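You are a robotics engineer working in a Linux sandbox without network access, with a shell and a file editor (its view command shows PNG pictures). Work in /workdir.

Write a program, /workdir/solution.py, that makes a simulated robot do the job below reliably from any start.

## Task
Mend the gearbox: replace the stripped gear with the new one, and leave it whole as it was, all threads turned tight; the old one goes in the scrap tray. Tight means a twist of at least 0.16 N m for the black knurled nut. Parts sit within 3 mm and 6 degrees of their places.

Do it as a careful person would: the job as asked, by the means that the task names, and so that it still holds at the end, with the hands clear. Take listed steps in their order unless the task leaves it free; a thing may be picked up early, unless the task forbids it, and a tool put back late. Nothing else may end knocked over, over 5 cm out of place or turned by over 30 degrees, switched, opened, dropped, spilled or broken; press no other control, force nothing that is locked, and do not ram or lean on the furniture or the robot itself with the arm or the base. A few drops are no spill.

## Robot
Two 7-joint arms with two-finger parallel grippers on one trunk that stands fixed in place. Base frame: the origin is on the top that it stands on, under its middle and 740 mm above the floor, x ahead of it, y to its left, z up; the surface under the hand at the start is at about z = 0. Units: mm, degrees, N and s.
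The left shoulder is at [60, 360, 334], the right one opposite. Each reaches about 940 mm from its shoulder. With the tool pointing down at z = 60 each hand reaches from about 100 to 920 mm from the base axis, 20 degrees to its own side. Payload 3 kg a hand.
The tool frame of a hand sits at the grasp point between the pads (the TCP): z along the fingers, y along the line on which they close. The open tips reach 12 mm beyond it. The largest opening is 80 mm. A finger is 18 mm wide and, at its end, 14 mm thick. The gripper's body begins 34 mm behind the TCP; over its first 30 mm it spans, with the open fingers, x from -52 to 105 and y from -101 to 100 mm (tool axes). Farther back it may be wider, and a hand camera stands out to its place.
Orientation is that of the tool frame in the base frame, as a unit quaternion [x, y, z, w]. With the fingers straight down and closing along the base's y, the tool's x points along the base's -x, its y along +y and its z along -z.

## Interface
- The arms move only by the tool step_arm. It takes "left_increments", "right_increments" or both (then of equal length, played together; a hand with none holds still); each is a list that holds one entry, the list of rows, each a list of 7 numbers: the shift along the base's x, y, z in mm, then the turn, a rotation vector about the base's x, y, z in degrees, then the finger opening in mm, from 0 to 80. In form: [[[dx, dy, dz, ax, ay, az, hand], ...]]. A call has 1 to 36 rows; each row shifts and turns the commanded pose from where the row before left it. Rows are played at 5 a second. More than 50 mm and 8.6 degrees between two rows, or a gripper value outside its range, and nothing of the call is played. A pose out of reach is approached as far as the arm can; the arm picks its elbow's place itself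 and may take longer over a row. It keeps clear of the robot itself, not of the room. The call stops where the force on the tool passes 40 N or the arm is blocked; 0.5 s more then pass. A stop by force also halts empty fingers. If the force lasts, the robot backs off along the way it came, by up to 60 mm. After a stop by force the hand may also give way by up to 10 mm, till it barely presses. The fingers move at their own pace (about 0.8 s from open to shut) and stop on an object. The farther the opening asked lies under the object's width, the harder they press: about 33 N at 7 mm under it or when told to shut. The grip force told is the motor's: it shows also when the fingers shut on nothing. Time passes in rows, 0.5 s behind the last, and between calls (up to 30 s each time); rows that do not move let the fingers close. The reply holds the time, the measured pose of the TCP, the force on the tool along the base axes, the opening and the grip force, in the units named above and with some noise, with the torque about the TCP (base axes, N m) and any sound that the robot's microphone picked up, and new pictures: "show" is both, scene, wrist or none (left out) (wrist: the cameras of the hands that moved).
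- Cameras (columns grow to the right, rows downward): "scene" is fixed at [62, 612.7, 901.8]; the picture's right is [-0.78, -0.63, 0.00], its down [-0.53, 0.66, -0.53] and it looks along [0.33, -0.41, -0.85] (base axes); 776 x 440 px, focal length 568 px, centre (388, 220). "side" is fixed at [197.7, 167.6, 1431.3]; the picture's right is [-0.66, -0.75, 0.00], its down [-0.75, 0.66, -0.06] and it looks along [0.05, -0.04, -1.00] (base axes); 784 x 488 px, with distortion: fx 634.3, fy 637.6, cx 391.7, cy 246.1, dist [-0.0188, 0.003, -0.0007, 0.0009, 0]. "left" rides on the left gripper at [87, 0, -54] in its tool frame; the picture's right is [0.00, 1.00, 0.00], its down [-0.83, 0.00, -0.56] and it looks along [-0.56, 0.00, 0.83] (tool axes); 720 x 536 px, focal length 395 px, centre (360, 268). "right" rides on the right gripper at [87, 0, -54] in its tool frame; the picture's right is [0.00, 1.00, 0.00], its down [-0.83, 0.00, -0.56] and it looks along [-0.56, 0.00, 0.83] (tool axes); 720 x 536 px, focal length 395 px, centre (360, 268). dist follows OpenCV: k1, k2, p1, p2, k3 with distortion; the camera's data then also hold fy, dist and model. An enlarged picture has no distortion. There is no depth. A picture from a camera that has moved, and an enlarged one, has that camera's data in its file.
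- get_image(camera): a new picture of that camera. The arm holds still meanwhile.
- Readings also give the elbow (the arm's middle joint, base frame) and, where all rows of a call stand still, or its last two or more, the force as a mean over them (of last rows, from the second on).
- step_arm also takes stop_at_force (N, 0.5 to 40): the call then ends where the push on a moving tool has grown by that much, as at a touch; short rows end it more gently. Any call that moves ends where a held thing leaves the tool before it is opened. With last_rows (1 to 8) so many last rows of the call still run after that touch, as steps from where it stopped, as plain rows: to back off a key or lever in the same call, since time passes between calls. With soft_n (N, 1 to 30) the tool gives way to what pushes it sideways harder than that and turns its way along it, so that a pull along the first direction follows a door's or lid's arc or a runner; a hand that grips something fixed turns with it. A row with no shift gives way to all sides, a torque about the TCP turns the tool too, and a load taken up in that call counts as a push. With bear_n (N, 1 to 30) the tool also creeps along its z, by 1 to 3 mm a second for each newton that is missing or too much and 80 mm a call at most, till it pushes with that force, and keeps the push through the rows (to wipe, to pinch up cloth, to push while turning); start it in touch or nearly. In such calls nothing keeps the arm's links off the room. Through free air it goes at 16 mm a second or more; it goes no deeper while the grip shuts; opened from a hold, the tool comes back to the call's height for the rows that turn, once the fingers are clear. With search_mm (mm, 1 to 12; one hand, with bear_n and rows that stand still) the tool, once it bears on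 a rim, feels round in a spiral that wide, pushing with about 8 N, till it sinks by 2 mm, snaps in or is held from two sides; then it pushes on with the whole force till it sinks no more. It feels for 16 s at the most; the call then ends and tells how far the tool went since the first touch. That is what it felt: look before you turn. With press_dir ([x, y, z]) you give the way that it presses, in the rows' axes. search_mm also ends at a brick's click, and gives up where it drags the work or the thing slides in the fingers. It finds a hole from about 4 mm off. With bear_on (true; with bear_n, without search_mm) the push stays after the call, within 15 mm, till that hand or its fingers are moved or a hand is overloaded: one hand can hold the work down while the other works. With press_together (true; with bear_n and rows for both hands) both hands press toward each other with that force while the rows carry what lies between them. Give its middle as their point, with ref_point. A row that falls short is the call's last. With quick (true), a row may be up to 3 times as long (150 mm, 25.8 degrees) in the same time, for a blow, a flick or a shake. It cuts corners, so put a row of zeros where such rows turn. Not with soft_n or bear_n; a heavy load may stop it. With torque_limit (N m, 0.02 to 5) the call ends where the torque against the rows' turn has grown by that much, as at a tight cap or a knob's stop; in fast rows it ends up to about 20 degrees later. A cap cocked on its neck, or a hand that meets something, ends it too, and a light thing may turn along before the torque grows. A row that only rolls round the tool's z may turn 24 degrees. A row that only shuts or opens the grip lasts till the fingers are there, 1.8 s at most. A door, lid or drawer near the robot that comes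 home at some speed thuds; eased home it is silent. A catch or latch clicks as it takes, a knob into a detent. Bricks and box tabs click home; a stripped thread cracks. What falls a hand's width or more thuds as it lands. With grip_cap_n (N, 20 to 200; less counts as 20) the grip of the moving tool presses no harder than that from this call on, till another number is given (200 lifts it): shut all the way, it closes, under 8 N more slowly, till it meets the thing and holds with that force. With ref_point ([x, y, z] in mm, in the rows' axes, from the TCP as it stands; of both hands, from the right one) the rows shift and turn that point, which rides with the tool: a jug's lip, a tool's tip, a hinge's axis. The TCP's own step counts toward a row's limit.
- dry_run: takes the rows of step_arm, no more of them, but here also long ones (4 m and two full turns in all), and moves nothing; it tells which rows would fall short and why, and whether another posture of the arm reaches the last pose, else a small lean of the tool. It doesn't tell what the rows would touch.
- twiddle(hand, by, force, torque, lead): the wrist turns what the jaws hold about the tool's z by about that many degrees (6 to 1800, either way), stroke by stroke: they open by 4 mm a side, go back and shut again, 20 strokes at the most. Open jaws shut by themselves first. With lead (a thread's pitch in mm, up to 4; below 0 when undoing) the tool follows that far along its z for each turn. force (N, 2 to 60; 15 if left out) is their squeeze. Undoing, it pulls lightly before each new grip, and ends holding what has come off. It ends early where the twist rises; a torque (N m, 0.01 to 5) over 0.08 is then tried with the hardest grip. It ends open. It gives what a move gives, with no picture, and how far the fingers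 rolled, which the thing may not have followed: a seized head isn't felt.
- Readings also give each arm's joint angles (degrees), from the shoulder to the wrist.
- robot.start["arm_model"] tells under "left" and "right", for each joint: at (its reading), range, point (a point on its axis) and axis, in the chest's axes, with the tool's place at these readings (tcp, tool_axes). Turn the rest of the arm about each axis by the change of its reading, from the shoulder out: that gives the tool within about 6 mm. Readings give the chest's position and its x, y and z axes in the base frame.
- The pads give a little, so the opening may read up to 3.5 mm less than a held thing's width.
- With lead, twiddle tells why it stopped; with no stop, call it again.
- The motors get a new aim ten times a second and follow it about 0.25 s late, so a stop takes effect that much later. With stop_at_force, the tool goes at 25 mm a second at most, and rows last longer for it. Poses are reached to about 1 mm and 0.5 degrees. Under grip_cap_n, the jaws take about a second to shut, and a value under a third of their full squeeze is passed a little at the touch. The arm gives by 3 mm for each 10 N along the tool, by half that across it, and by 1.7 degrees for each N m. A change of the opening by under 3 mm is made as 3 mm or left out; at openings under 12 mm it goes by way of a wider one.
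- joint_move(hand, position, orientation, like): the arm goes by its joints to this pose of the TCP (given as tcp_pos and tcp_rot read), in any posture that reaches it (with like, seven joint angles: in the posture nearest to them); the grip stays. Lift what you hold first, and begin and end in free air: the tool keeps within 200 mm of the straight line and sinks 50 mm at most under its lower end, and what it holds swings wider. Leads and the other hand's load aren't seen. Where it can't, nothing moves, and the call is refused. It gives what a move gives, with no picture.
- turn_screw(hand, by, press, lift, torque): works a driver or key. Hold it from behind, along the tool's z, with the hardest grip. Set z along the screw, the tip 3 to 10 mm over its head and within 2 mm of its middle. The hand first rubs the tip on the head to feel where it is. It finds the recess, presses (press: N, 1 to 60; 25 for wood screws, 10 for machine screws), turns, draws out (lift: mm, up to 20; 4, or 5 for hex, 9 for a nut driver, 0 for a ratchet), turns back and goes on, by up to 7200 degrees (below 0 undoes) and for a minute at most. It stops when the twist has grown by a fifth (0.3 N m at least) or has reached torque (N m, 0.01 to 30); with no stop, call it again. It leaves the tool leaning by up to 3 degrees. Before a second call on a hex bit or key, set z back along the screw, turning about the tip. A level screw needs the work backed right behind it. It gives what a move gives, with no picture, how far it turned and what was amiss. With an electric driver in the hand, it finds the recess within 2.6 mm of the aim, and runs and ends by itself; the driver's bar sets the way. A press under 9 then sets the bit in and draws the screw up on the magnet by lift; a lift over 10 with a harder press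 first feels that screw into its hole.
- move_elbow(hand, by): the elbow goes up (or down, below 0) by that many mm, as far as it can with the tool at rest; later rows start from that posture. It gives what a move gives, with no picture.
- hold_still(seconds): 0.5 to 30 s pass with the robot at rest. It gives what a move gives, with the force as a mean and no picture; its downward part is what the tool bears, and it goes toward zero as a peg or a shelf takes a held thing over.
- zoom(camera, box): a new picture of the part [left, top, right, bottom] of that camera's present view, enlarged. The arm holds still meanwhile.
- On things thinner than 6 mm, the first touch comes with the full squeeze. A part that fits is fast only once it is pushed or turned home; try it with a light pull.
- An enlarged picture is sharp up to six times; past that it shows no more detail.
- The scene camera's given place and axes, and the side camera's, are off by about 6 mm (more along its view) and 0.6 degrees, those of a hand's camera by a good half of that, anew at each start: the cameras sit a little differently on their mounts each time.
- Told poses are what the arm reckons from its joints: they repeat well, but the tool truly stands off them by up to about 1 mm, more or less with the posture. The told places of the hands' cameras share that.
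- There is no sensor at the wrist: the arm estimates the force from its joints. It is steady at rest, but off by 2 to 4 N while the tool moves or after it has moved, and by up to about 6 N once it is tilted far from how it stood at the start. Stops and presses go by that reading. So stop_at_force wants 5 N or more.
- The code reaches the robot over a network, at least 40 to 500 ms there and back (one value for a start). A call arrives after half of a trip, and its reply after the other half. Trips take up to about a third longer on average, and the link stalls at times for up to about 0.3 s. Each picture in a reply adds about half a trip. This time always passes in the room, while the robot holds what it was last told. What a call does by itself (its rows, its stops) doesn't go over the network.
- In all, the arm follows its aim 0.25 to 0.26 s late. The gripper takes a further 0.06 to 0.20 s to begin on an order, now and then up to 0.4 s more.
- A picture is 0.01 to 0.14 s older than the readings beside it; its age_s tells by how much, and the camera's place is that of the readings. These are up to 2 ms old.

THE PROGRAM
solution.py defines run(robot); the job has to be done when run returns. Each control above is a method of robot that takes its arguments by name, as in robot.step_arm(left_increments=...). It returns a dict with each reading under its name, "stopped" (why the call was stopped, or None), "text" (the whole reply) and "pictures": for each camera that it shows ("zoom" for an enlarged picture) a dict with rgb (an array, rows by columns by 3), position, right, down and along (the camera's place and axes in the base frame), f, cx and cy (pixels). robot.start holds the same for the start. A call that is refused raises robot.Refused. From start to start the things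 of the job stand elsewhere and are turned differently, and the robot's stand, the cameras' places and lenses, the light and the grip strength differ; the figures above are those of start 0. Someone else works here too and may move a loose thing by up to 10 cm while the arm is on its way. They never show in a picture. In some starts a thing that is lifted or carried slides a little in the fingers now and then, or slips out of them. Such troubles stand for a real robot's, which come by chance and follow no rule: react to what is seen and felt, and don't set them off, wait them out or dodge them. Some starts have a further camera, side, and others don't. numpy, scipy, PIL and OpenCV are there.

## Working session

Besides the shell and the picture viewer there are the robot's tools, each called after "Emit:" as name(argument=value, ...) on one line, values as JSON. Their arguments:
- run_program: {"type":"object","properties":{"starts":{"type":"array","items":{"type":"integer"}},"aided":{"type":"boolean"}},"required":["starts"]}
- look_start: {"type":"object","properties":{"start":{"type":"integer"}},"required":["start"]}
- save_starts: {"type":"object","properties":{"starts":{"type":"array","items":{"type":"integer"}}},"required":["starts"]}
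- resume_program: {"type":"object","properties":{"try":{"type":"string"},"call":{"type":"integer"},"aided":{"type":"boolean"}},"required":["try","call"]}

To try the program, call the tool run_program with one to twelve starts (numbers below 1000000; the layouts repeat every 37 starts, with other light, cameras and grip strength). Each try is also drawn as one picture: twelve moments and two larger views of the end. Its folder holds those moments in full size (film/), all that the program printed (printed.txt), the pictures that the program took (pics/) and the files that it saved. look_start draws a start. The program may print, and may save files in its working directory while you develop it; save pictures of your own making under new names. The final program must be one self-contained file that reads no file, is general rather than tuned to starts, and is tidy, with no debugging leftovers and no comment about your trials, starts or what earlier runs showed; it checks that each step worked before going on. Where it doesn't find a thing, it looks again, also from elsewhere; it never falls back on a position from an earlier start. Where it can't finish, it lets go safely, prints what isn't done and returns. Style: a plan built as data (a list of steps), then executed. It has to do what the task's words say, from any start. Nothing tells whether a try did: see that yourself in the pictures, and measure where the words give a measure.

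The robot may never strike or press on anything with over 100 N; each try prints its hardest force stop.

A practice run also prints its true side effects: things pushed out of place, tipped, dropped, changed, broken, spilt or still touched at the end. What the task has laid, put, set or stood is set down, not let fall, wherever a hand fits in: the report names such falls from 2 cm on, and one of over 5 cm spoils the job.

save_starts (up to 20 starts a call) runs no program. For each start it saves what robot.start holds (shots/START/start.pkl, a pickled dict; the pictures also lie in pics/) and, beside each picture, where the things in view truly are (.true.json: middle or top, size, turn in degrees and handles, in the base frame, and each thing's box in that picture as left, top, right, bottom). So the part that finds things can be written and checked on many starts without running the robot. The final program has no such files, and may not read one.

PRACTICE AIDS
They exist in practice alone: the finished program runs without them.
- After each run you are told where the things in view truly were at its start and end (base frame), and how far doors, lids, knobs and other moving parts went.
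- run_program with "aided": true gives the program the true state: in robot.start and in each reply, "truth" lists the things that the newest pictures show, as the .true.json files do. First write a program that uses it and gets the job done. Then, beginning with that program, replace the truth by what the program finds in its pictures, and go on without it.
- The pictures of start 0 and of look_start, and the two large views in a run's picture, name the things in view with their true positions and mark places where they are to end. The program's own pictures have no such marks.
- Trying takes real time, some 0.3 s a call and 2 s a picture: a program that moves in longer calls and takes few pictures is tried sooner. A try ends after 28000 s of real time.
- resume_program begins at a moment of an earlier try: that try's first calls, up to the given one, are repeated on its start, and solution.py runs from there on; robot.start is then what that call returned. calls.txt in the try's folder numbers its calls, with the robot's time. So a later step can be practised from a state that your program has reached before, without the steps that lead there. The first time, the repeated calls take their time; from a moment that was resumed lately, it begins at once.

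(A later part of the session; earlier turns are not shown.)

```bash
cd /workdir && cat build.sh && wc -l p1_vision.py p2_job.py dev.py && cat p1_vision.py
```

```text
cd /workdir && cat p1_vision.py p2_job.py > core.py
  407 p1_vision.py
  739 p2_job.py
   61 dev.py
 1207 total
"""Mends the gearbox: takes it apart, swaps the stripped gear for the new one and puts it together again.

Lengths are in mm and angles in degrees. A pose is x, y, z, yaw in the base frame.
"""
from dataclasses import dataclass
from itertools import product

import cv2
import numpy as np
from scipy.optimize import least_squares
from scipy.spatial.transform import Rotation

UP = np.array([0.0, 0.0, 1.0])


# ---------------------------------------------------------------- geometry

def wrap(angle, period=360.0):
    return (angle + period / 2) % period - period / 2


def turned(points, yaw):
    c, s = np.cos(np.radians(yaw)), np.sin(np.radians(yaw))
    return np.asarray(points, float) @ np.array([[c, s, 0], [-s, c, 0], [0, 0, 1]])


def placed(points, pose):
    return turned(points, pose[3]) + pose[:3]


def compose(frame, pose):
    return np.r_[placed(pose[:3], frame), frame[3] + pose[3]]


def relative(frame, pose):
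    return np.r_[turned(pose[:3] - frame[:3], -frame[3]), pose[3] - frame[3]]


def apart(a, b):
    return np.linalg.norm(np.asarray(a)[..., :2] - np.asarray(b)[..., :2], axis=-1)


def raised(point, z):
    return np.array([point[0], point[1], z], float)


@dataclass
class Block:
    """An upright box; `middle` may hold many places at once."""
    middle: np.ndarray
    yaw: float
    half: tuple
    top: float = 0.0

    def gap(self, other):
        """The level distance between two blocks, below 0 where they overlap."""
        c, s = np.abs(turned([1, 0, 0], other.yaw - self.yaw)[:2])
        gaps = []
        for a, b in (self, other), (other, self):
            offset = np.abs(turned(b.middle - a.middle, -a.yaw))
            gaps.append(offset[..., 0] - a.half[0] - c * b.half[0] - s * b.half[1])
            gaps.append(offset[..., 1] - a.half[1] - s * b.half[0] - c * b.half[1])
        return np.max(gaps, axis=0)


@dataclass
class Outline:
    """Points on a thing's level edges, with the way in which its tone falls off there.

    Where an edge faces the camera, the one that shows lies `drop` lower.
    """
    points: np.ndarray
    normals: np.ndarray
    drop: np.ndarray

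    def __add__(self, other):
        return Outline(*(np.concatenate(pair) for pair in zip(vars(self).values(), vars(other).values())))

    def only(self, keep):
        return Outline(self.points[keep], self.normals[keep], self.drop[keep])

    def seen(self, eye, pose):
        points, normals = placed(self.points, pose), turned(self.normals, pose[3])
        facing = np.sum((eye - points) * normals, axis=1) > 0
        return points - np.outer(facing * self.drop, UP), normals


def loop(corners, z, spacing, drop=0.0, hole=False):
    corners = np.vstack([corners, corners[:1]])
    length = np.r_[0, np.cumsum(np.linalg.norm(np.diff(corners, axis=0), axis=1))]
    count = int(round(length[-1] / spacing))
    at = (np.arange(count) + 0.5) * length[-1] / count

    def walk(way):
        return np.stack([np.interp(way % length[-1], length, corners[:, k]) for k in (0, 1)], -1)

    ahead = walk(at + 0.1) - walk(at - 0.1)
    ahead /= np.linalg.norm(ahead, axis=1, keepdims=True) * (-1 if hole else 1)
    return Outline(np.c_[walk(at), np.full(count, float(z))], np.c_[ahead[:, 1], -ahead[:, 0], np.zeros(count)],
                   np.full(count, float(drop)))


def on_circle(angles, radius):
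    return np.c_[radius * np.cos(np.radians(angles)), radius * np.sin(np.radians(angles))]


def ring(radius, z, spacing=0.7, x=0.0, **options):
    return loop(on_circle(np.arange(0, 360, 3), radius) + [x, 0], z, spacing, **options)


def rectangle(half, z, spacing, rounding=0.1, **options):
    signs = [(1, 1), (-1, 1), (-1, -1), (1, -1)]
    arcs = [on_circle(90 * k + np.arange(0, 91, 10), rounding) + (np.array(half) - rounding) * sign
            for k, sign in enumerate(signs)]
    return loop(np.vstack(arcs), z, spacing, **options)


def toothed(count, flank, z, phase=0.0, **options):
    """`flank` lists one side of a tooth from tip to root as (share of the pitch, radius)."""
    tooth = [(-share, radius) for share, radius in flank[::-1]] + list(flank)
    angles, radii = np.array([((k + share) * 360 / count, r) for k in range(count) for share, r in tooth]).T
    return loop(on_circle(angles + phase, radii), z, 0.7, **options)


# ---------------------------------------------------------------- the kit

BOARD_HALF, BOARD_TOP = (370.0, 140.0), 12.0
PLATE_HALF, PLATE_TOP = (100.0, 55.0), 73.0
TRAY_HALF, TRAY_FLOOR, TRAY_TOP = (55.0, 55.0), 16.0, 37.0
COVER_HALF = (97.0, 23.0)
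SHAFT_TOP, STUD_TOP, HUB_TOP, GEARBOX_TOP = 120.3, 133.0, 134.0, 140.0
THREAD_PITCH, THREAD_LENGTH = 1.0, 6.3

RED, GREENISH, YELLOWISH, REDDISH = (1.0, 0.0, 0.0), (-0.3, 1.3, -1.0), (0.7, 0.5, -1.0), (1.0, -1.0, 0.0)
LIGHT, DARK = (0.33, 0.33, 0.33), (-0.33, -0.33, -0.33)

BOARD = rectangle(BOARD_HALF, BOARD_TOP, 4.0)
PLATE = rectangle(PLATE_HALF, PLATE_TOP, 2.0, drop=1.5)
TRAY = rectangle(TRAY_HALF, TRAY_TOP, 2.0, rounding=8.0)
WHEEL = toothed(30, [(0.12, 24.0), (0.25, 22.5), (0.36, 20.6)], 8, phase=6.0)
PINION = toothed(10, [(0.10, 9.0), (0.22, 7.5), (0.30, 5.6)], 18) + ring(2.7, 18, hole=True)
HUB = ring(8.0, 30) + ring(2.7, 30, hole=True)
COVER_HOLES = [(-83.0, 3.5), (-45.0, 3.1), (-15.0, 3.1), (15.0, 3.1), (45.0, 8.6), (83.0, 3.5)]
COVER_FACE = sum((ring(radius, 8, x=x, hole=True) for x, radius in COVER_HOLES), rectangle(COVER_HALF, 8, 2.0, 8.0))


@dataclass(frozen=True)
class Hold:
    """How the fingers take a thing: the TCP's height over its foot, its width there, their opening before."""
    height: float
    width: float
    opening: float


@dataclass(frozen=True, eq=False)
class Shape:
    outline: Outline
    rough: Outline
    half: tuple
    height: float
    period: float
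    hold: Hold
    leaning_hold: Hold
    hold_period: float
    hold_phase: float = 0.0
    play: float = 1.7


STEP_GEAR = Shape(WHEEL + PINION, ring(22.5, 8, 2.0), (24.0, 24.0), 18.0, 36.0,
                  Hold(13.0, 47.0, 62.0), Hold(21.0, 17.0, 34.0), 12.0)
OUTPUT_GEAR = Shape(WHEEL + HUB, ring(22.5, 8, 2.0), (24.0, 24.0), 30.0, 12.0,
                    Hold(27.0, 15.5, 34.0), Hold(25.0, 15.5, 34.0), 12.0)
LID = Shape(COVER_FACE, COVER_FACE, COVER_HALF, 8.0, 360.0,
            Hold(12.8, 45.5, 62.0), Hold(12.8, 45.5, 62.0), 180.0, play=4.8)
NUT = Shape(toothed(12, [(0.08, 13.5), (0.3, 12.75), (0.49, 12.5)], 16, phase=4.0, drop=12.0) + ring(3.3, 16),
            ring(13.0, 16, 2.0, drop=12.0), (13.5, 13.5), 16.0, 30.0,
            Hold(16.0, 26.0, 40.0), Hold(13.0, 26.0, 40.0), 30.0, hold_phase=19.0, play=3.6)


@dataclass(frozen=True, eq=False)
class Part:
    """A part, its foot's place along and up the gearbox, and the top of the pin that it goes on."""
    name: str
    shape: Shape
    mix: tuple
    seat_x: float
    seat_z: float
    pin_top: float


OLD_GEAR = Part("stripped gear", STEP_GEAR, (0.5, 1.0, -0.5), -15.0, 85.0, SHAFT_TOP)
NEW_GEAR = Part("new gear", STEP_GEAR, RED, -15.0, 85.0, SHAFT_TOP)
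GREEN_GEAR = Part("green gear", STEP_GEAR, GREENISH, 15.0, 94.0, SHAFT_TOP)
YELLOW_GEAR = Part("yellow gear", OUTPUT_GEAR, YELLOWISH, 45.0, 104.0, SHAFT_TOP)
COVER = Part("cover", LID, RED, 0.0, 116.0, HUB_TOP)
MOTOR_NUT = Part("nut at the motor's end", NUT, DARK, -83.0, 124.0, STUD_TOP)
OUTPUT_NUT = Part("nut at the output end", NUT, DARK, 83.0, 124.0, STUD_TOP)


# ---------------------------------------------------------------- seeing

class View:
    """A picture and its camera, whose told place is corrected by `mount` (a shift and a turn)."""

    def __init__(self, picture, mount):
        self.rgb = np.asarray(picture["rgb"], np.float32)
        self.focal = float(picture["f"])
        self.middle = np.array([picture["cx"], picture["cy"]], float) - 0.5
        axes = np.array([picture["right"], picture["down"], picture["along"]], float)
        self.told = np.array(picture["position"], float), Rotation.from_matrix(axes).as_matrix()
        self.remount(mount)

    def remount(self, mount):
        eye, axes = self.told
        self.eye = eye + mount[:3] @ axes
        self.axes = Rotation.from_rotvec(mount[3:], degrees=True).as_matrix().T @ axes

    def project(self, points):
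        q = (points - self.eye) @ self.axes.T
        return self.focal * q[..., :2] / np.maximum(q[..., 2:], 1.0) + self.middle

    def shows(self, pixels, margin=2):
        height, width = self.rgb.shape[:2]
        return np.all((pixels >= margin) & (pixels <= [width - 1 - margin, height - 1 - margin]), axis=-1)

    def tone(self, mix=None):
        """Red, green and blue, or one mix of them, on a scale that shade changes little."""
        soft = cv2.GaussianBlur(self.rgb, (0, 0), 0.7)
        return np.arcsinh((soft if mix is None else soft @ np.float32(mix)) / 40.0)

    def blueness(self):
        soft = np.log(cv2.GaussianBlur(self.rgb, (0, 0), 1.0) + 10.0)
        return 2.5 * (soft[..., 2] - soft[..., 0])

    @staticmethod
    def sample(image, pixels):
        pixels = np.float32(pixels)
        return cv2.remap(image, pixels[..., 0], pixels[..., 1], cv2.INTER_LINEAR, borderMode=cv2.BORDER_REPLICATE)


def level_grid(centre, cells, step):
    xs, ys = (np.arange(-n, n + 1) * step for n in cells)
    return np.stack([*np.meshgrid(xs, ys), np.zeros((len(ys), len(xs)))], -1) + centre


def doubled(vectors):
    """Directions at twice their angle, so that opposite ones agree."""
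    x, y = vectors[..., 0], vectors[..., 1]
    return np.stack([x * x - y * y, 2 * x * y], -1)


def edge_field(view, image, grid):
    """The edges that the picture shows on a level plane; those of a colour picture have no sign."""
    pixels = view.project(grid)
    flat = cv2.GaussianBlur(view.sample(image, pixels), (0, 0), 0.8)
    fall, soft = -np.stack(np.gradient(flat, axis=(1, 0)), -1), 0.05
    if image.ndim == 3:
        fall, soft = doubled(fall).sum(axis=2), 0.001
    return np.float32(fall * view.shows(pixels)[..., None] / (np.linalg.norm(fall, axis=-1, keepdims=True) + soft))


def search(view, image, outline, centre, span, yaws, step, allowed=None):
    """The score and pose at which the outline lies best on the picture's edges, within `span` of `centre`."""
    half = int(np.ceil(np.hypot(*outline.points[:, :2].T).max() / step)) + 1
    cells = np.ceil(np.broadcast_to(span, 2) / step).astype(int)
    places = level_grid(centre[:3], cells, step)
    barred = 0.0 if allowed is None else 2.0 * ~allowed(places)
    fields, best = {}, (-np.inf, None)
    for yaw in yaws:
        points, normals = outline.seen(view.eye, np.r_[centre[:3], yaw])
        spots = np.rint((points - centre[:3])[:, :2] / step).astype(int) + half
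        marks = (doubled(normals) if image.ndim == 3 else normals[:, :2]) / len(points)
        score = -barred
        for z in np.unique(points[:, 2]):
            if z not in fields:
                fields[z] = edge_field(view, image, level_grid(raised(centre, z), cells + half, step))
            on = points[:, 2] == z
            stamp = np.zeros((2 * half + 1, 2 * half + 1, 2), np.float32)
            np.add.at(stamp, (spots[on, 1], spots[on, 0]), marks[on])
            score = score + cv2.matchTemplate(fields[z], stamp, cv2.TM_CCORR)
        peak = np.unravel_index(np.argmax(score), score.shape)
        if score[peak] > best[0]:
            best = float(score[peak]), np.r_[places[peak], yaw]
    return best


def match_edges(view, image, points, normals, reach):
    """For each point the steepest fall of the tone within `reach` pixels across its edge."""
    pixels = view.project(points)
    tangent = view.project(points + 0.1 * np.cross(UP, normals)) - pixels
    across = tangent[:, ::-1] * [1, -1] / (np.linalg.norm(tangent, axis=1, keepdims=True) + 1e-9)
    across *= np.sign(np.sum(across * (view.project(points + 0.1 * normals) - pixels), axis=1))[:, None]
    offsets = np.arange(-reach - 1, reach + 1.01, 0.5)
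    profile = view.sample(image, pixels[:, None] + offsets[None, :, None] * across[:, None])
    fall, offsets = profile[:, :-2] - profile[:, 2:], offsets[1:-1]
    if image.ndim == 3:
        fall = np.linalg.norm(fall, axis=2)
    peak = np.argmax(fall, axis=1)
    inner = np.clip(peak, 1, len(offsets) - 2)
    a, b, c = (fall[np.arange(len(peak)), inner + k] for k in (-1, 0, 1))
    shift = offsets[inner] + 0.25 * np.clip((c - a) / np.maximum(2 * b - a - c, 1e-6), -1, 1)
    return pixels + shift[:, None] * across, across, (peak == inner) & (b > 0.03) & view.shows(pixels, reach + 1)


def fit_edges(edges_at, start, doubt, reaches):
    """Refines `start` till edges_at(values), a list of (view, image, points, normals), suits the pictures.

    `doubt` tells how far each value may be off. Returns the values and which points lie on an edge.
    """
    start, doubt = np.array(start, float), np.array(doubt, float)
    change = np.zeros(len(start))
    for reach in reaches:
        found = [match_edges(*edges, reach) for edges in edges_at(start + change * doubt)]
        good = np.concatenate([matched for _, _, matched in found])

        def misses(trial):
            return np.concatenate([np.sum((view.project(points) - pixels) * across, axis=1) for
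                                   (view, _, points, _), (pixels, across, _) in zip(edges_at(start + trial * doubt), found)])

        def cost(trial):
            miss = misses(trial)[good] / (0.25 * reach)
            return np.r_[0.25 * reach * np.sign(miss) * np.sqrt(np.log1p(miss ** 2)), trial]

        change = least_squares(cost, change, max_nfev=15).x
    return start + change * doubt, good & (np.abs(misses(change)) < 1.0)


def refine(view, image, outline, pose, doubt, reaches):
    return fit_edges(lambda trial: [(view, image, *outline.seen(view.eye, trial))], pose, doubt, reaches)


def open_rim(view, gearbox):
    """The part of the plate's rim that the cover and the gears can't hide."""
    points = placed(PLATE.points, gearbox)
    crossing = points + (view.eye - points) * (SHAFT_TOP - PLATE_TOP) / (view.eye[2] - PLATE_TOP)
    offset = np.abs(turned(crossing - gearbox[:3], -gearbox[3]))
    return PLATE.only((offset[:, 0] > COVER_HALF[0] + 7) | (offset[:, 1] > COVER_HALF[1] + 8))


def sight_gearbox(view, near, span, swing, heights=(0.0,)):
    """The gearbox's pose within `span` and `swing` of `near`, or None."""
    image = view.tone(RED)
    yaws = near[3] + np.arange(-swing, swing + 0.1, 1.0)
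    _, pose = max((search(view, image, PLATE, raised(near, z), span, yaws, 1.5) for z in heights),
                  key=lambda result: result[0])
    rim = open_rim(view, pose)
    if not len(rim.points):
        return None
    pose, matched = refine(view, image, rim, pose, [3, 3, 3 if len(heights) > 1 else 0, 2], [5, 3, 2])
    ends = np.abs(rim.normals[:, 0]) > 0.5
    return pose if np.sum(matched & ends) >= 20 and np.sum(matched & ~ends) >= 50 else None


def fit_mount(views, poses, with_hub):
    """The camera's mount and the gearbox's pose that explain several views of it."""
    corners = PLATE.points[::20]
    pixels = [view.project(placed(corners, pose)) for view, pose in zip(views, poses)]
    doubt = np.array([6, 6, 9, 1, 1, 1, 20, 20, 0, 5.0])
    start = np.r_[np.zeros(6), poses[0][:2], 0.0, poses[0][3]]

    def corner_misses(trial):
        values = start + trial * doubt
        for view in views:
            view.remount(values[:6])
        return np.r_[np.ravel([view.project(placed(corners, values[6:])) - at for view, at in zip(views, pixels)]), trial]

    start = start + least_squares(corner_misses, np.zeros(10), loss="soft_l1").x * doubt
    rims = [open_rim(view, start[6:]) for view in views]
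    images = [(view.tone(RED), view.tone(YELLOWISH)) for view in views]

    def edges_at(values):
        edges = []
        for view, rim, (red, yellow) in zip(views, rims, images):
            view.remount(values[:6])
            edges.append((view, red, *rim.seen(view.eye, values[6:])))
            if with_hub:
                edges.append((view, yellow, *HUB.seen(view.eye, seat_of(YELLOW_GEAR, values[6:]))))
        return edges

    values, matched = fit_edges(edges_at, start, doubt, [5, 3, 2, 2])
    return values[:6], values[6:], np.mean(matched)


def seat_of(part, gearbox, rise=0.0):
    return compose(gearbox, np.array([part.seat_x, 0.0, part.seat_z + rise, 0.0]))


def glimpse(view, part, centre, span, allowed=None):
    """The score and pose of what looks most like the part, by its rough outline."""
    yaws = np.arange(0, 360, 2.0) if part is COVER else [0.0]
    return search(view, view.tone(part.mix), part.shape.rough, centre, span, yaws, 2.0, allowed)


def sight(view, part, near, span=5.0):
    """The score and exact pose of a part that lies within `span` of `near`."""
    shape, image = part.shape, view.tone(part.mix)
    turns = np.add.outer([0, 180], np.arange(-2, 2.1, 0.5)).ravel() if part is COVER else np.arange(0, shape.period, 1.5)
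    score, pose = search(view, image, shape.outline, near, span, near[3] + np.array(turns), 0.7)
    return score, refine(view, image, shape.outline, pose, [1, 1, 0, 2], [2, 1.5])[0]


def sight_held(view, part, near):
    """As sight, for a part in the shade of the hand, whose edges may fall either way."""
    shape, image = part.shape, view.tone()
    turns = [0.0] if part is COVER else np.arange(-7.5, 7.6, 1.5)
    score, pose = search(view, image, shape.outline, near, 6.0, near[3] + np.array(turns), 0.5)
    return score, refine(view, image, shape.outline, pose, [1, 1, 0, 2], [2, 1.5])[0]
```

```bash
cd /workdir && sed -n 1,420p p2_job.py
```

```text
# ---------------------------------------------------------------- moving

TRAVEL_Z, SWING_Z, LOOK_Z = 185.0, 215.0, 165.0
FINGER_TIP, FINGER_THICK, WRIST_BACK = 12.0, 14.0, 210.0
# The gripper's body as a slab and the camera's bar: from and to along the tool's x, half width along its y.
BODY = [(-27.0, 27.0, 101.0), (-52.0, 105.0, 20.0)]
WRIST_REACH, ROLL_RANGE = (300.0, 770.0), 164.0
WRIST_FROM_OTHER_ARM, TCP_FROM_OTHER_ARM = 240.0, 195.0
REST = {"left": (380.0, 600.0, 450.0), "right": (400.0, -470.0, 560.0)}


class Trouble(Exception):
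    """A step didn't work out."""


def orientation(yaw, pitch):
    """Fingers down, the camera looking toward `yaw`; with a pitch the wrist leans that way too."""
    return Rotation.from_euler("ZY", [yaw, pitch], degrees=True) * Rotation.from_quat([0, 1, 0, 0])


def backward(yaw, pitch):
    return orientation(yaw, pitch).apply([0, 0, -1.0])


def body_shadows(pitch, rise):
    """Where the gripper's body stays under `rise` above the TCP: middles along its heading, and half sizes."""
    c, s = np.cos(np.radians(pitch)), np.sin(np.radians(pitch))
    for first, last, half_width in BODY:
        side, back = np.meshgrid(np.linspace(first, last, 30), np.arange(34.0, 250.0, 4.0))
        ahead = (back * s - side * c)[side * s + back * c < rise]
        if ahead.size:
            yield (ahead.min() + ahead.max()) / 2, (np.ptp(ahead) / 2, half_width)


class Arm:
    """One arm: `pose` and `width` are what it reads, `pitch` and `opening` what it was told."""

    def __init__(self, robot, side):
        model = robot.start["arm_model"][side]
        self.robot, self.side = robot, side
        self.shoulder = np.array(model["point"][0], float) + robot.start["chest position"]
        self.sense = np.sign(model["axis"][0][2])
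        self.mount, self.resting, self.pitch, self.opening = None, False, 0.0, 80.0
        self.read(robot.start)

    def read(self, reply):
        position = np.array(reply[f"{self.side}_tcp_pos"], float)
        closing = Rotation.from_quat(reply[f"{self.side}_tcp_rot"]).apply([0, 1.0, 0])
        self.pose = np.r_[position, self.unwrapped(np.degrees(np.arctan2(-closing[0], closing[1])), position)]
        self.width = float(reply[f"{self.side}_opening"])

    def bearing(self, position):
        offset = np.asarray(position)[..., :2] - self.shoulder[:2]
        return np.degrees(np.arctan2(offset[..., 1], offset[..., 0]))

    def easiest_yaw(self, position):
        """The yaw that leaves the last joint in the middle of its range."""
        return self.bearing(position) + 45.0 * self.sense

    def unwrapped(self, yaw, position, period=360.0):
        middle = self.easiest_yaw(position)
        return middle + wrap(yaw - middle, period)

    def reaches(self, position, yaw, pitch=0.0):
        wrist = position + WRIST_BACK * backward(yaw, pitch)
        out, other = apart(wrist, self.shoulder), self.shoulder * [1, -1, 1]
        return ((WRIST_REACH[0] < out) & (out < WRIST_REACH[1])
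                & (apart(wrist, other) > WRIST_FROM_OTHER_ARM) & (apart(position, other) > TCP_FROM_OTHER_ARM)
                & (np.abs(wrap(yaw - self.easiest_yaw(wrist))) < ROLL_RANGE - 18)
                & ((pitch <= 15) | (np.abs(wrap(yaw - self.bearing(position))) < 50)))

    def stretch(self, position, yaw, pitch):
        """By how much a pose that the arm reaches lies outside its comfortable range."""
        wrist, other = position + WRIST_BACK * backward(yaw, pitch), self.shoulder * [1, -1, 1]
        out = apart(wrist, self.shoulder)
        return (np.maximum(360 - out, 0) + np.maximum(out - 710, 0)
                + np.maximum(300 - apart(wrist, other), 0) + np.maximum(260 - apart(position, other), 0))

    def swing(self, position, yaw, pitch=0.0):
        """Takes the empty hand there by the joints, high above everything, into an easy posture."""
        self.rise(SWING_Z)
        position = np.array(position, float)
        bearing = self.bearing(position + WRIST_BACK * backward(yaw, pitch))
        yaw = self.unwrapped(yaw, position)
        like = [self.sense * bearing, 0.0, 0.0, 135.0, 0.0, 50.0, self.sense * (bearing - yaw)]
        try:
            reply = self.robot.joint_move(hand=self.side, position=position.tolist(), like=[float(q) for q in like],
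                                          orientation=orientation(yaw, pitch).as_quat().tolist())
        except self.robot.Refused as refusal:
            raise Trouble(f"the {self.side} arm can't get there") from refusal
        self.read(reply)
        self.pitch, self.resting = pitch, False
        if reply["stopped"] or np.linalg.norm(self.pose[:3] - position) > 8:
            raise Trouble(f"the {self.side} arm was held up on its way")

    def rest(self):
        if not self.resting:
            self.swing(REST[self.side], 0.0)
            self.resting = True

    def rows(self, shift=(0, 0, 0), turn=0.0, step=30.0, turn_step=8.0):
        count = int(max(1, np.ceil(np.linalg.norm(shift) / step), np.ceil(abs(turn) / turn_step)))
        return [[*(np.asarray(shift, float) / count).tolist(), 0.0, 0.0, float(turn) / count, self.opening]] * count

    def play(self, rows, **limit):
        """Plays the rows and lets the arm settle. Tells whether the limit ended them."""
        rows = rows + self.rows()
        for first in range(0, len(rows), 36):
            reply = self.robot.step_arm(**{f"{self.side}_increments": [rows[first:first + 36]]}, **limit)
            self.read(reply)
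            if reply["stopped"]:
                if limit and "asked" in reply["stopped"]:
                    return True
                raise Trouble(reply["stopped"])
        return False

    def move(self, position, yaw=None, step=30.0, touch=None):
        """A straight move. With `touch` it ends at that force, and tells whether it did."""
        turn = 0.0 if yaw is None else self.unwrapped(yaw, position) - self.pose[3]
        if self.play(self.rows(position - self.pose[:3], turn, step), **{"stop_at_force": touch} if touch else {}):
            return True
        if np.linalg.norm(self.pose[:3] - position) > 6:
            raise Trouble(f"the {self.side} arm doesn't reach that far")
        return False

    def lift(self, by, **options):
        return self.move(self.pose[:3] + by * UP, **options)

    def rise(self, z):
        if self.pose[2] < z - 2:
            self.lift(z - self.pose[2])

    def grip(self, opening):
        self.opening = float(opening)
        self.play(self.rows())

    def look(self):
        picture = self.robot.get_image(camera=self.side)["pictures"][self.side]
        return View(picture, np.zeros(6) if self.mount is None else self.mount)


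# ---------------------------------------------------------------- the job

OVERVIEWS = [((330.0, 50.0, 520.0), 0.0), ((350.0, -120.0, 470.0), 20.0), ((360.0, 160.0, 470.0), 20.0)]
# Places from which the camera is measured: turn from the heading, back, aside, height, pitch.
UPRIGHT_VIEWS = [(0, 0, 0, 300, 15), (-90, 0, 0, 230, 0), (90, 0, 0, 230, 0),
                 (0, 20, 70, 230, 0), (0, 20, -70, 230, 0), (0, 45, 0, SWING_Z, 0)]
LEANING_VIEWS = [(0, 0, 0, 270, 30), (-50, 0, 0, 250, 30), (50, 0, 0, 250, 30), (0, 0, 50, 230, 40), (0, 0, -50, 230, 40)]
PITCHES = (0.0, 15.0, -15.0, 28.0, 40.0)
GOOD_SCORE, SLIDE = 0.3, 0.9
TIGHTENING_TORQUE, NUT_LOOSE = 0.2, 30.0
TRIES = 6
# Where a part is tried that lands on top of its pin: distance from the first aim, directions.
FEELING = [(0.0, [0]), (1.4, [0, 180, 90, 270]), (2.6, range(0, 360, 45))]


@dataclass
class Grasp:
    arm: Arm
    yaw: float
    pitch: float

    def hold(self, part):
        return part.shape.leaning_hold if self.pitch else part.shape.hold

    def resembles(self, other):
        return (self.arm, self.pitch) == (other.arm, other.pitch) and abs(wrap(self.yaw - other.yaw)) < 25


class Job:
    """What is known of the scene, and the steps that the plan is made of."""

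    def __init__(self, robot):
        self.left, self.right = Arm(robot, "left"), Arm(robot, "right")
        self.arm = self.worker = self.right
        self.board = self.gearbox = self.tray = None
        self.mounted = {part: 0.0 for part in (OLD_GEAR, GREEN_GEAR, YELLOW_GEAR, COVER, MOTOR_NUT, OUTPUT_NUT)}
        self.loose = {}
        self.load = self.held = self.held_seen = None
        self.bad_spots, self.failed_grasps = [], []

    # -- where things are

    def board_gap(self, places):
        return Block(self.board[:3], self.board[3], BOARD_HALF).gap(Block(places, self.board[3], (0, 0)))

    def on_board(self, places, margin=0.0):
        return self.board_gap(places) < margin

    def obstacles(self, without=None):
        """All that the hand has to keep off; what lies beyond the board's ends and far side counts as tall."""
        box, tray, tall = self.gearbox, self.tray, GEARBOX_TOP
        blocks = [Block(box[:3], box[3], PLATE_HALF, PLATE_TOP), Block(box[:3], box[3], COVER_HALF, tall),
                  Block(np.zeros(3), 0.0, (65, 65), tall),
                  Block(placed([0, BOARD_HALF[1] + 150, 0], self.board), self.board[3], (600, 100), tall)]
        blocks += [Block(placed([end * (BOARD_HALF[0] + 115), 0, 0], self.board), self.board[3], (100, 300), tall)
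                   for end in (-1, 1)]
        blocks += [Block(tray[:3] + turned([TRAY_HALF[0] - 3, 0, 0], tray[3] + turn), tray[3] + turn,
                         (3, TRAY_HALF[1]), TRAY_TOP) for turn in (0, 90, 180, 270)]
        return blocks + [Block(pose[:3], pose[3], part.shape.half, pose[2] + part.shape.height)
                         for part, pose in self.loose.items() if part is not without]

    def clearance(self, part, foot, grasp):
        """How far the hand keeps from everything else when it holds the part with its foot there."""
        hold, least = grasp.hold(part), np.inf
        z = np.max(foot[..., 2]) + hold.height
        fingers = Block(foot, grasp.yaw, (24 if grasp.pitch else 9, hold.opening / 2 + FINGER_THICK - 3))
        for block in self.obstacles(part):
            if block.top > z - FINGER_TIP:
                least = np.minimum(least, block.gap(fingers))
            for ahead, half in body_shadows(grasp.pitch, block.top + 3 - z):
                least = np.minimum(least, block.gap(Block(foot + turned([ahead, 0, 0], grasp.yaw), grasp.yaw, half)))
        return least

    def stud_reach(self, arm):
        return min(apart(seat_of(nut, self.gearbox), arm.shoulder) for nut in (MOTOR_NUT, OUTPUT_NUT))

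    def heading(self):
        """The worker's yaw at the gearbox: along it, the fingers closing across."""
        return self.worker.unwrapped(self.gearbox[3], self.gearbox, 180.0)

    def other(self, arm):
        return self.left if arm is self.right else self.right

    def use(self, arm):
        self.other(arm).rest()
        self.arm = arm
        if arm.mount is None:
            self.measure_camera(arm)
        return arm

    def survey(self):
        """Finds the board, the gearbox, the tray and the new gear from high above."""
        self.left.rest()
        for position, yaw in OVERVIEWS:
            self.right.swing(position, yaw, 15.0)
            if self.read_overview(self.right.look()):
                self.worker = max(self.left, self.right, key=self.stud_reach)
                return
        raise Trouble("the kit isn't all in sight")

    def read_overview(self, view):
        below = raised(OVERVIEWS[0][0], 0.0)
        score, self.board = search(view, view.blueness(), BOARD, below, (120, 240), np.arange(-111, -68, 1.5), 4.0)
        if score < 0.2:
            return False
        span = BOARD_HALF[1] + 60, BOARD_HALF[0] + 40
        score, box = search(view, view.tone(RED), PLATE, self.board, span, np.arange(0, 180, 2.0), 2.5, self.on_board)
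        if score < 0.45:
            return False
        yellow = view.tone(YELLOWISH)
        self.gearbox = max((box + [0, 0, 0, turn] for turn in (0, 180)), key=lambda pose: np.mean(
            view.sample(yellow, view.project(placed(HUB.points * [0.7, 0.7, 1], seat_of(YELLOW_GEAR, pose)))[None])))
        self.tray = self.sight_tray(view, self.board, span)
        if self.tray is None:
            return False
        score, self.loose[NEW_GEAR] = glimpse(view, NEW_GEAR, raised(self.board, BOARD_TOP), span, self.open_ground(NEW_GEAR))
        return score > 0.5

    @staticmethod
    def sight_tray(view, near, span):
        score, pose = search(view, view.tone(REDDISH), TRAY, raised(near, 0.0), span, np.arange(0, 90, 2.0), 2.0)
        return pose if score > 0.5 else None

    def open_ground(self, part, tried=()):
        """Tells at which places the part could lie without being one of the other things."""
        taken = [pose for other, pose in self.loose.items() if other is not part] + list(tried)
        plate = Block(self.gearbox[:3], self.gearbox[3], PLATE_HALF)

        def allowed(places):
            free = self.on_board(places, 15.0) & (plate.gap(Block(places, 0.0, (0, 0))) > 0)
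            return np.all([free] + [apart(places, pose) > 18 for pose in taken], axis=0)

        return allowed

    def measure_camera(self, arm):
        """Finds how the hand's camera really sits, from views of the gearbox with the hand turned and shifted."""
        upright = arm is self.worker
        views, poses = [], []
        for turn, back, aside, z, pitch in UPRIGHT_VIEWS if upright else LEANING_VIEWS:
            easiest = arm.easiest_yaw(self.gearbox)
            yaw = (self.heading() if upright else arm.bearing(self.gearbox)) + turn
            yaw = np.clip(yaw, easiest - ROLL_RANGE + 12, easiest + ROLL_RANGE - 12)
            try:
                arm.swing(self.gearbox[:3] + turned([-back, aside, z], yaw), yaw, pitch)
            except Trouble:
                continue
            view, heights = arm.look(), np.arange(-12, 13, 4.0)
            pose = sight_gearbox(view, self.gearbox, 18, 3, heights)
            if pose is None:
                pose = sight_gearbox(view, self.gearbox, 130, 45, heights[1::2])
                if pose is None:
                    continue
                views, poses = [], []
            self.gearbox = pose * [1, 1, 0, 1]
            views.append(view)
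            poses.append(pose)
        if len(views) < 4:
            raise Trouble("too few views of the gearbox")
        mount, gearbox, share = fit_mount(views, poses, YELLOW_GEAR in self.mounted)
        if share < 0.6:
            raise Trouble("the views of the gearbox don't agree")
        arm.mount, self.gearbox = mount, gearbox

    def go_over(self, position, yaw, pitch=0.0):
        """Brings the hand there from above: by the joints when it is empty, else in a straight line."""
        arm = self.arm
        if self.load is None and (arm.pitch != pitch or apart(arm.pose, position) > 30 or abs(wrap(yaw - arm.pose[3])) > 30):
            arm.swing(raised(position, max(position[2], SWING_Z)), yaw, pitch)
        arm.rise(min(position[2], TRAVEL_Z))
        if np.linalg.norm(arm.pose[:3] - position) > 2 or abs(wrap(yaw - arm.pose[3])) > 1:
            arm.move(position, yaw)

    def look_at_gearbox(self):
        """Measures the gearbox from just above it and returns that view."""
        if self.load is None:
            if self.stud_reach(self.worker) < WRIST_REACH[0]:
                self.worker = max(self.left, self.right, key=self.stud_reach)
            self.use(self.worker)
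        close = 45, SWING_Z if self.load is COVER else TRAVEL_Z
        for back, z in close, close, (20, 300), close, (70, 240), close:
            self.go_over(self.gearbox[:3] + turned([-back, 0, z], self.heading()), self.heading())
            view = self.arm.look()
            pose = sight_gearbox(view, self.gearbox, 8, 3)
            pose = sight_gearbox(view, self.gearbox, 130, 45) if pose is None else pose
            if pose is not None:
                moved, self.gearbox = relative(self.gearbox, pose), pose
                if (back, z) == close and apart(moved, np.zeros(2)) < 12 and abs(moved[3]) < 8:
                    return view
        raise Trouble("the gearbox isn't in sight")

    # -- taking and leaving parts

    def seat_twist(self, part, pose, yaw):
        """How far off its heading the worker will be turned at the gearbox if it takes the part with that yaw."""
        return wrap(yaw - pose[3] - part.shape.hold_phase - self.heading() + self.gearbox[3], part.shape.period)

    def choose_grasp(self, part, near=None):
        """The best way to take a loose part: upright by the worker if that has room, and much like `near`."""
        pose, shape, best = self.loose[part], part.shape, (np.inf, None)
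        for arm, pitch in product((self.left, self.right), PITCHES):
            for yaw in pose[3] + shape.hold_phase + np.arange(0, 360, shape.hold_period):
                if not arm.reaches(pose[:3], yaw, pitch):
                    continue
                grasp = Grasp(arm, arm.unwrapped(yaw, pose), pitch)
                room = self.clearance(part, pose[:3], grasp)
                awkward = wrap(yaw - arm.bearing(pose)) if pitch > 15 else grasp.yaw - arm.easiest_yaw(pose)
                cost = 0 if arm is self.worker and not pitch else 16 + 2 * (arm is not self.worker) + abs(pitch) / 10
                cost += 5 * max(5 - room, 0) - 0.4 * min(room, 15) + arm.stretch(pose[:3], yaw, pitch) / 12
                cost += abs(awkward) / 30 + abs(self.seat_twist(part, pose, yaw)) / 8
                cost += 10 * sum(map(grasp.resembles, self.failed_grasps)) - 4 * bool(near and grasp.resembles(near))
                if room > -4 and cost < best[0]:
                    best = cost, grasp
        if best[1] is None:
            raise Trouble(f"no hand gets at the {part.name}")
        return best[1]

    def find(self, part):
        """Hovers over a loose part and measures it. Returns the grasp that the hand is set for."""
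        tried = []
        for _ in range(10):
            grasp, near = self.choose_grasp(part), self.loose[part]
            arm, back = self.use(grasp.arm), 30 if part is COVER else 0
            try:
                self.go_over(raised(near, LOOK_Z) - turned([back, 0, 0], grasp.yaw), grasp.yaw, grasp.pitch)
            except Trouble:
                self.failed_grasps.append(grasp)
                continue
            view = arm.look()
            _, rough = glimpse(view, part, near, 14)
            score, pose = sight(view, part, rough)
            if score > GOOD_SCORE:
                self.loose[part] = pose
                final = self.choose_grasp(part, grasp)
                if (final.arm, final.pitch) == (arm, grasp.pitch):
                    return final
                continue
            tried.append(near)
            score, pose = sight(view, part, glimpse(view, part, near, 130, self.open_ground(part))[1])
            self.loose[part] = pose if score > GOOD_SCORE else self.scan(part, tried)
        raise Trouble(f"the {part.name} isn't in sight")

    def scan(self, part, tried):
        """The likeliest place of a lost part, as seen from high above."""
        arm, best = self.use(self.right), []
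        for position, yaw in OVERVIEWS:
            arm.swing(position, yaw, 15.0)
            view = arm.look()
            span = BOARD_HALF[1] + 60, BOARD_HALF[0] + 40
            best.append(glimpse(view, part, raised(self.board, BOARD_TOP), span, self.open_ground(part, tried)))
            if best[-1][0] > 0.6:
                break
        return max(best, key=lambda result: result[0])[1]

    def close_on(self, part, pose, grasp):
        """Goes down round the part and grips it."""
        arm, hold = grasp.arm, grasp.hold(part)
        goal, above = pose[:3] + hold.height * UP, pose[:3] + (part.shape.height + FINGER_TIP + 8) * UP
        arm.opening = hold.opening
        arm.move(raised(goal, min(arm.pose[2], TRAVEL_Z)), grasp.yaw)
        if arm.move(above, step=5.0, touch=11.0):
            raise Trouble(f"something is in the way to the {part.name}")
        if arm.move(goal, grasp.yaw, step=2.0, touch=8.0):
            if arm.pose[2] - goal[2] > 4.5:
                raise Trouble(f"the fingers didn't get round the {part.name}")
            arm.lift(0.8)
        arm.grip(0)
        if abs(arm.width - hold.width) > 3:
            arm.grip(hold.opening)
            raise Trouble(f"the fingers missed the {part.name}")
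        self.load, self.held = part, relative(arm.pose, pose) * [1, 0, 1, 1]
        self.held_seen = None if grasp.pitch else self.see_load(arm.look())

    def see_load(self, view):
        return relative(self.arm.pose, sight_held(view, self.load, compose(self.arm.pose, self.held))[1])

    def draw_off(self, part):
        """Lifts the held part off its pin; tells whether it came."""
```

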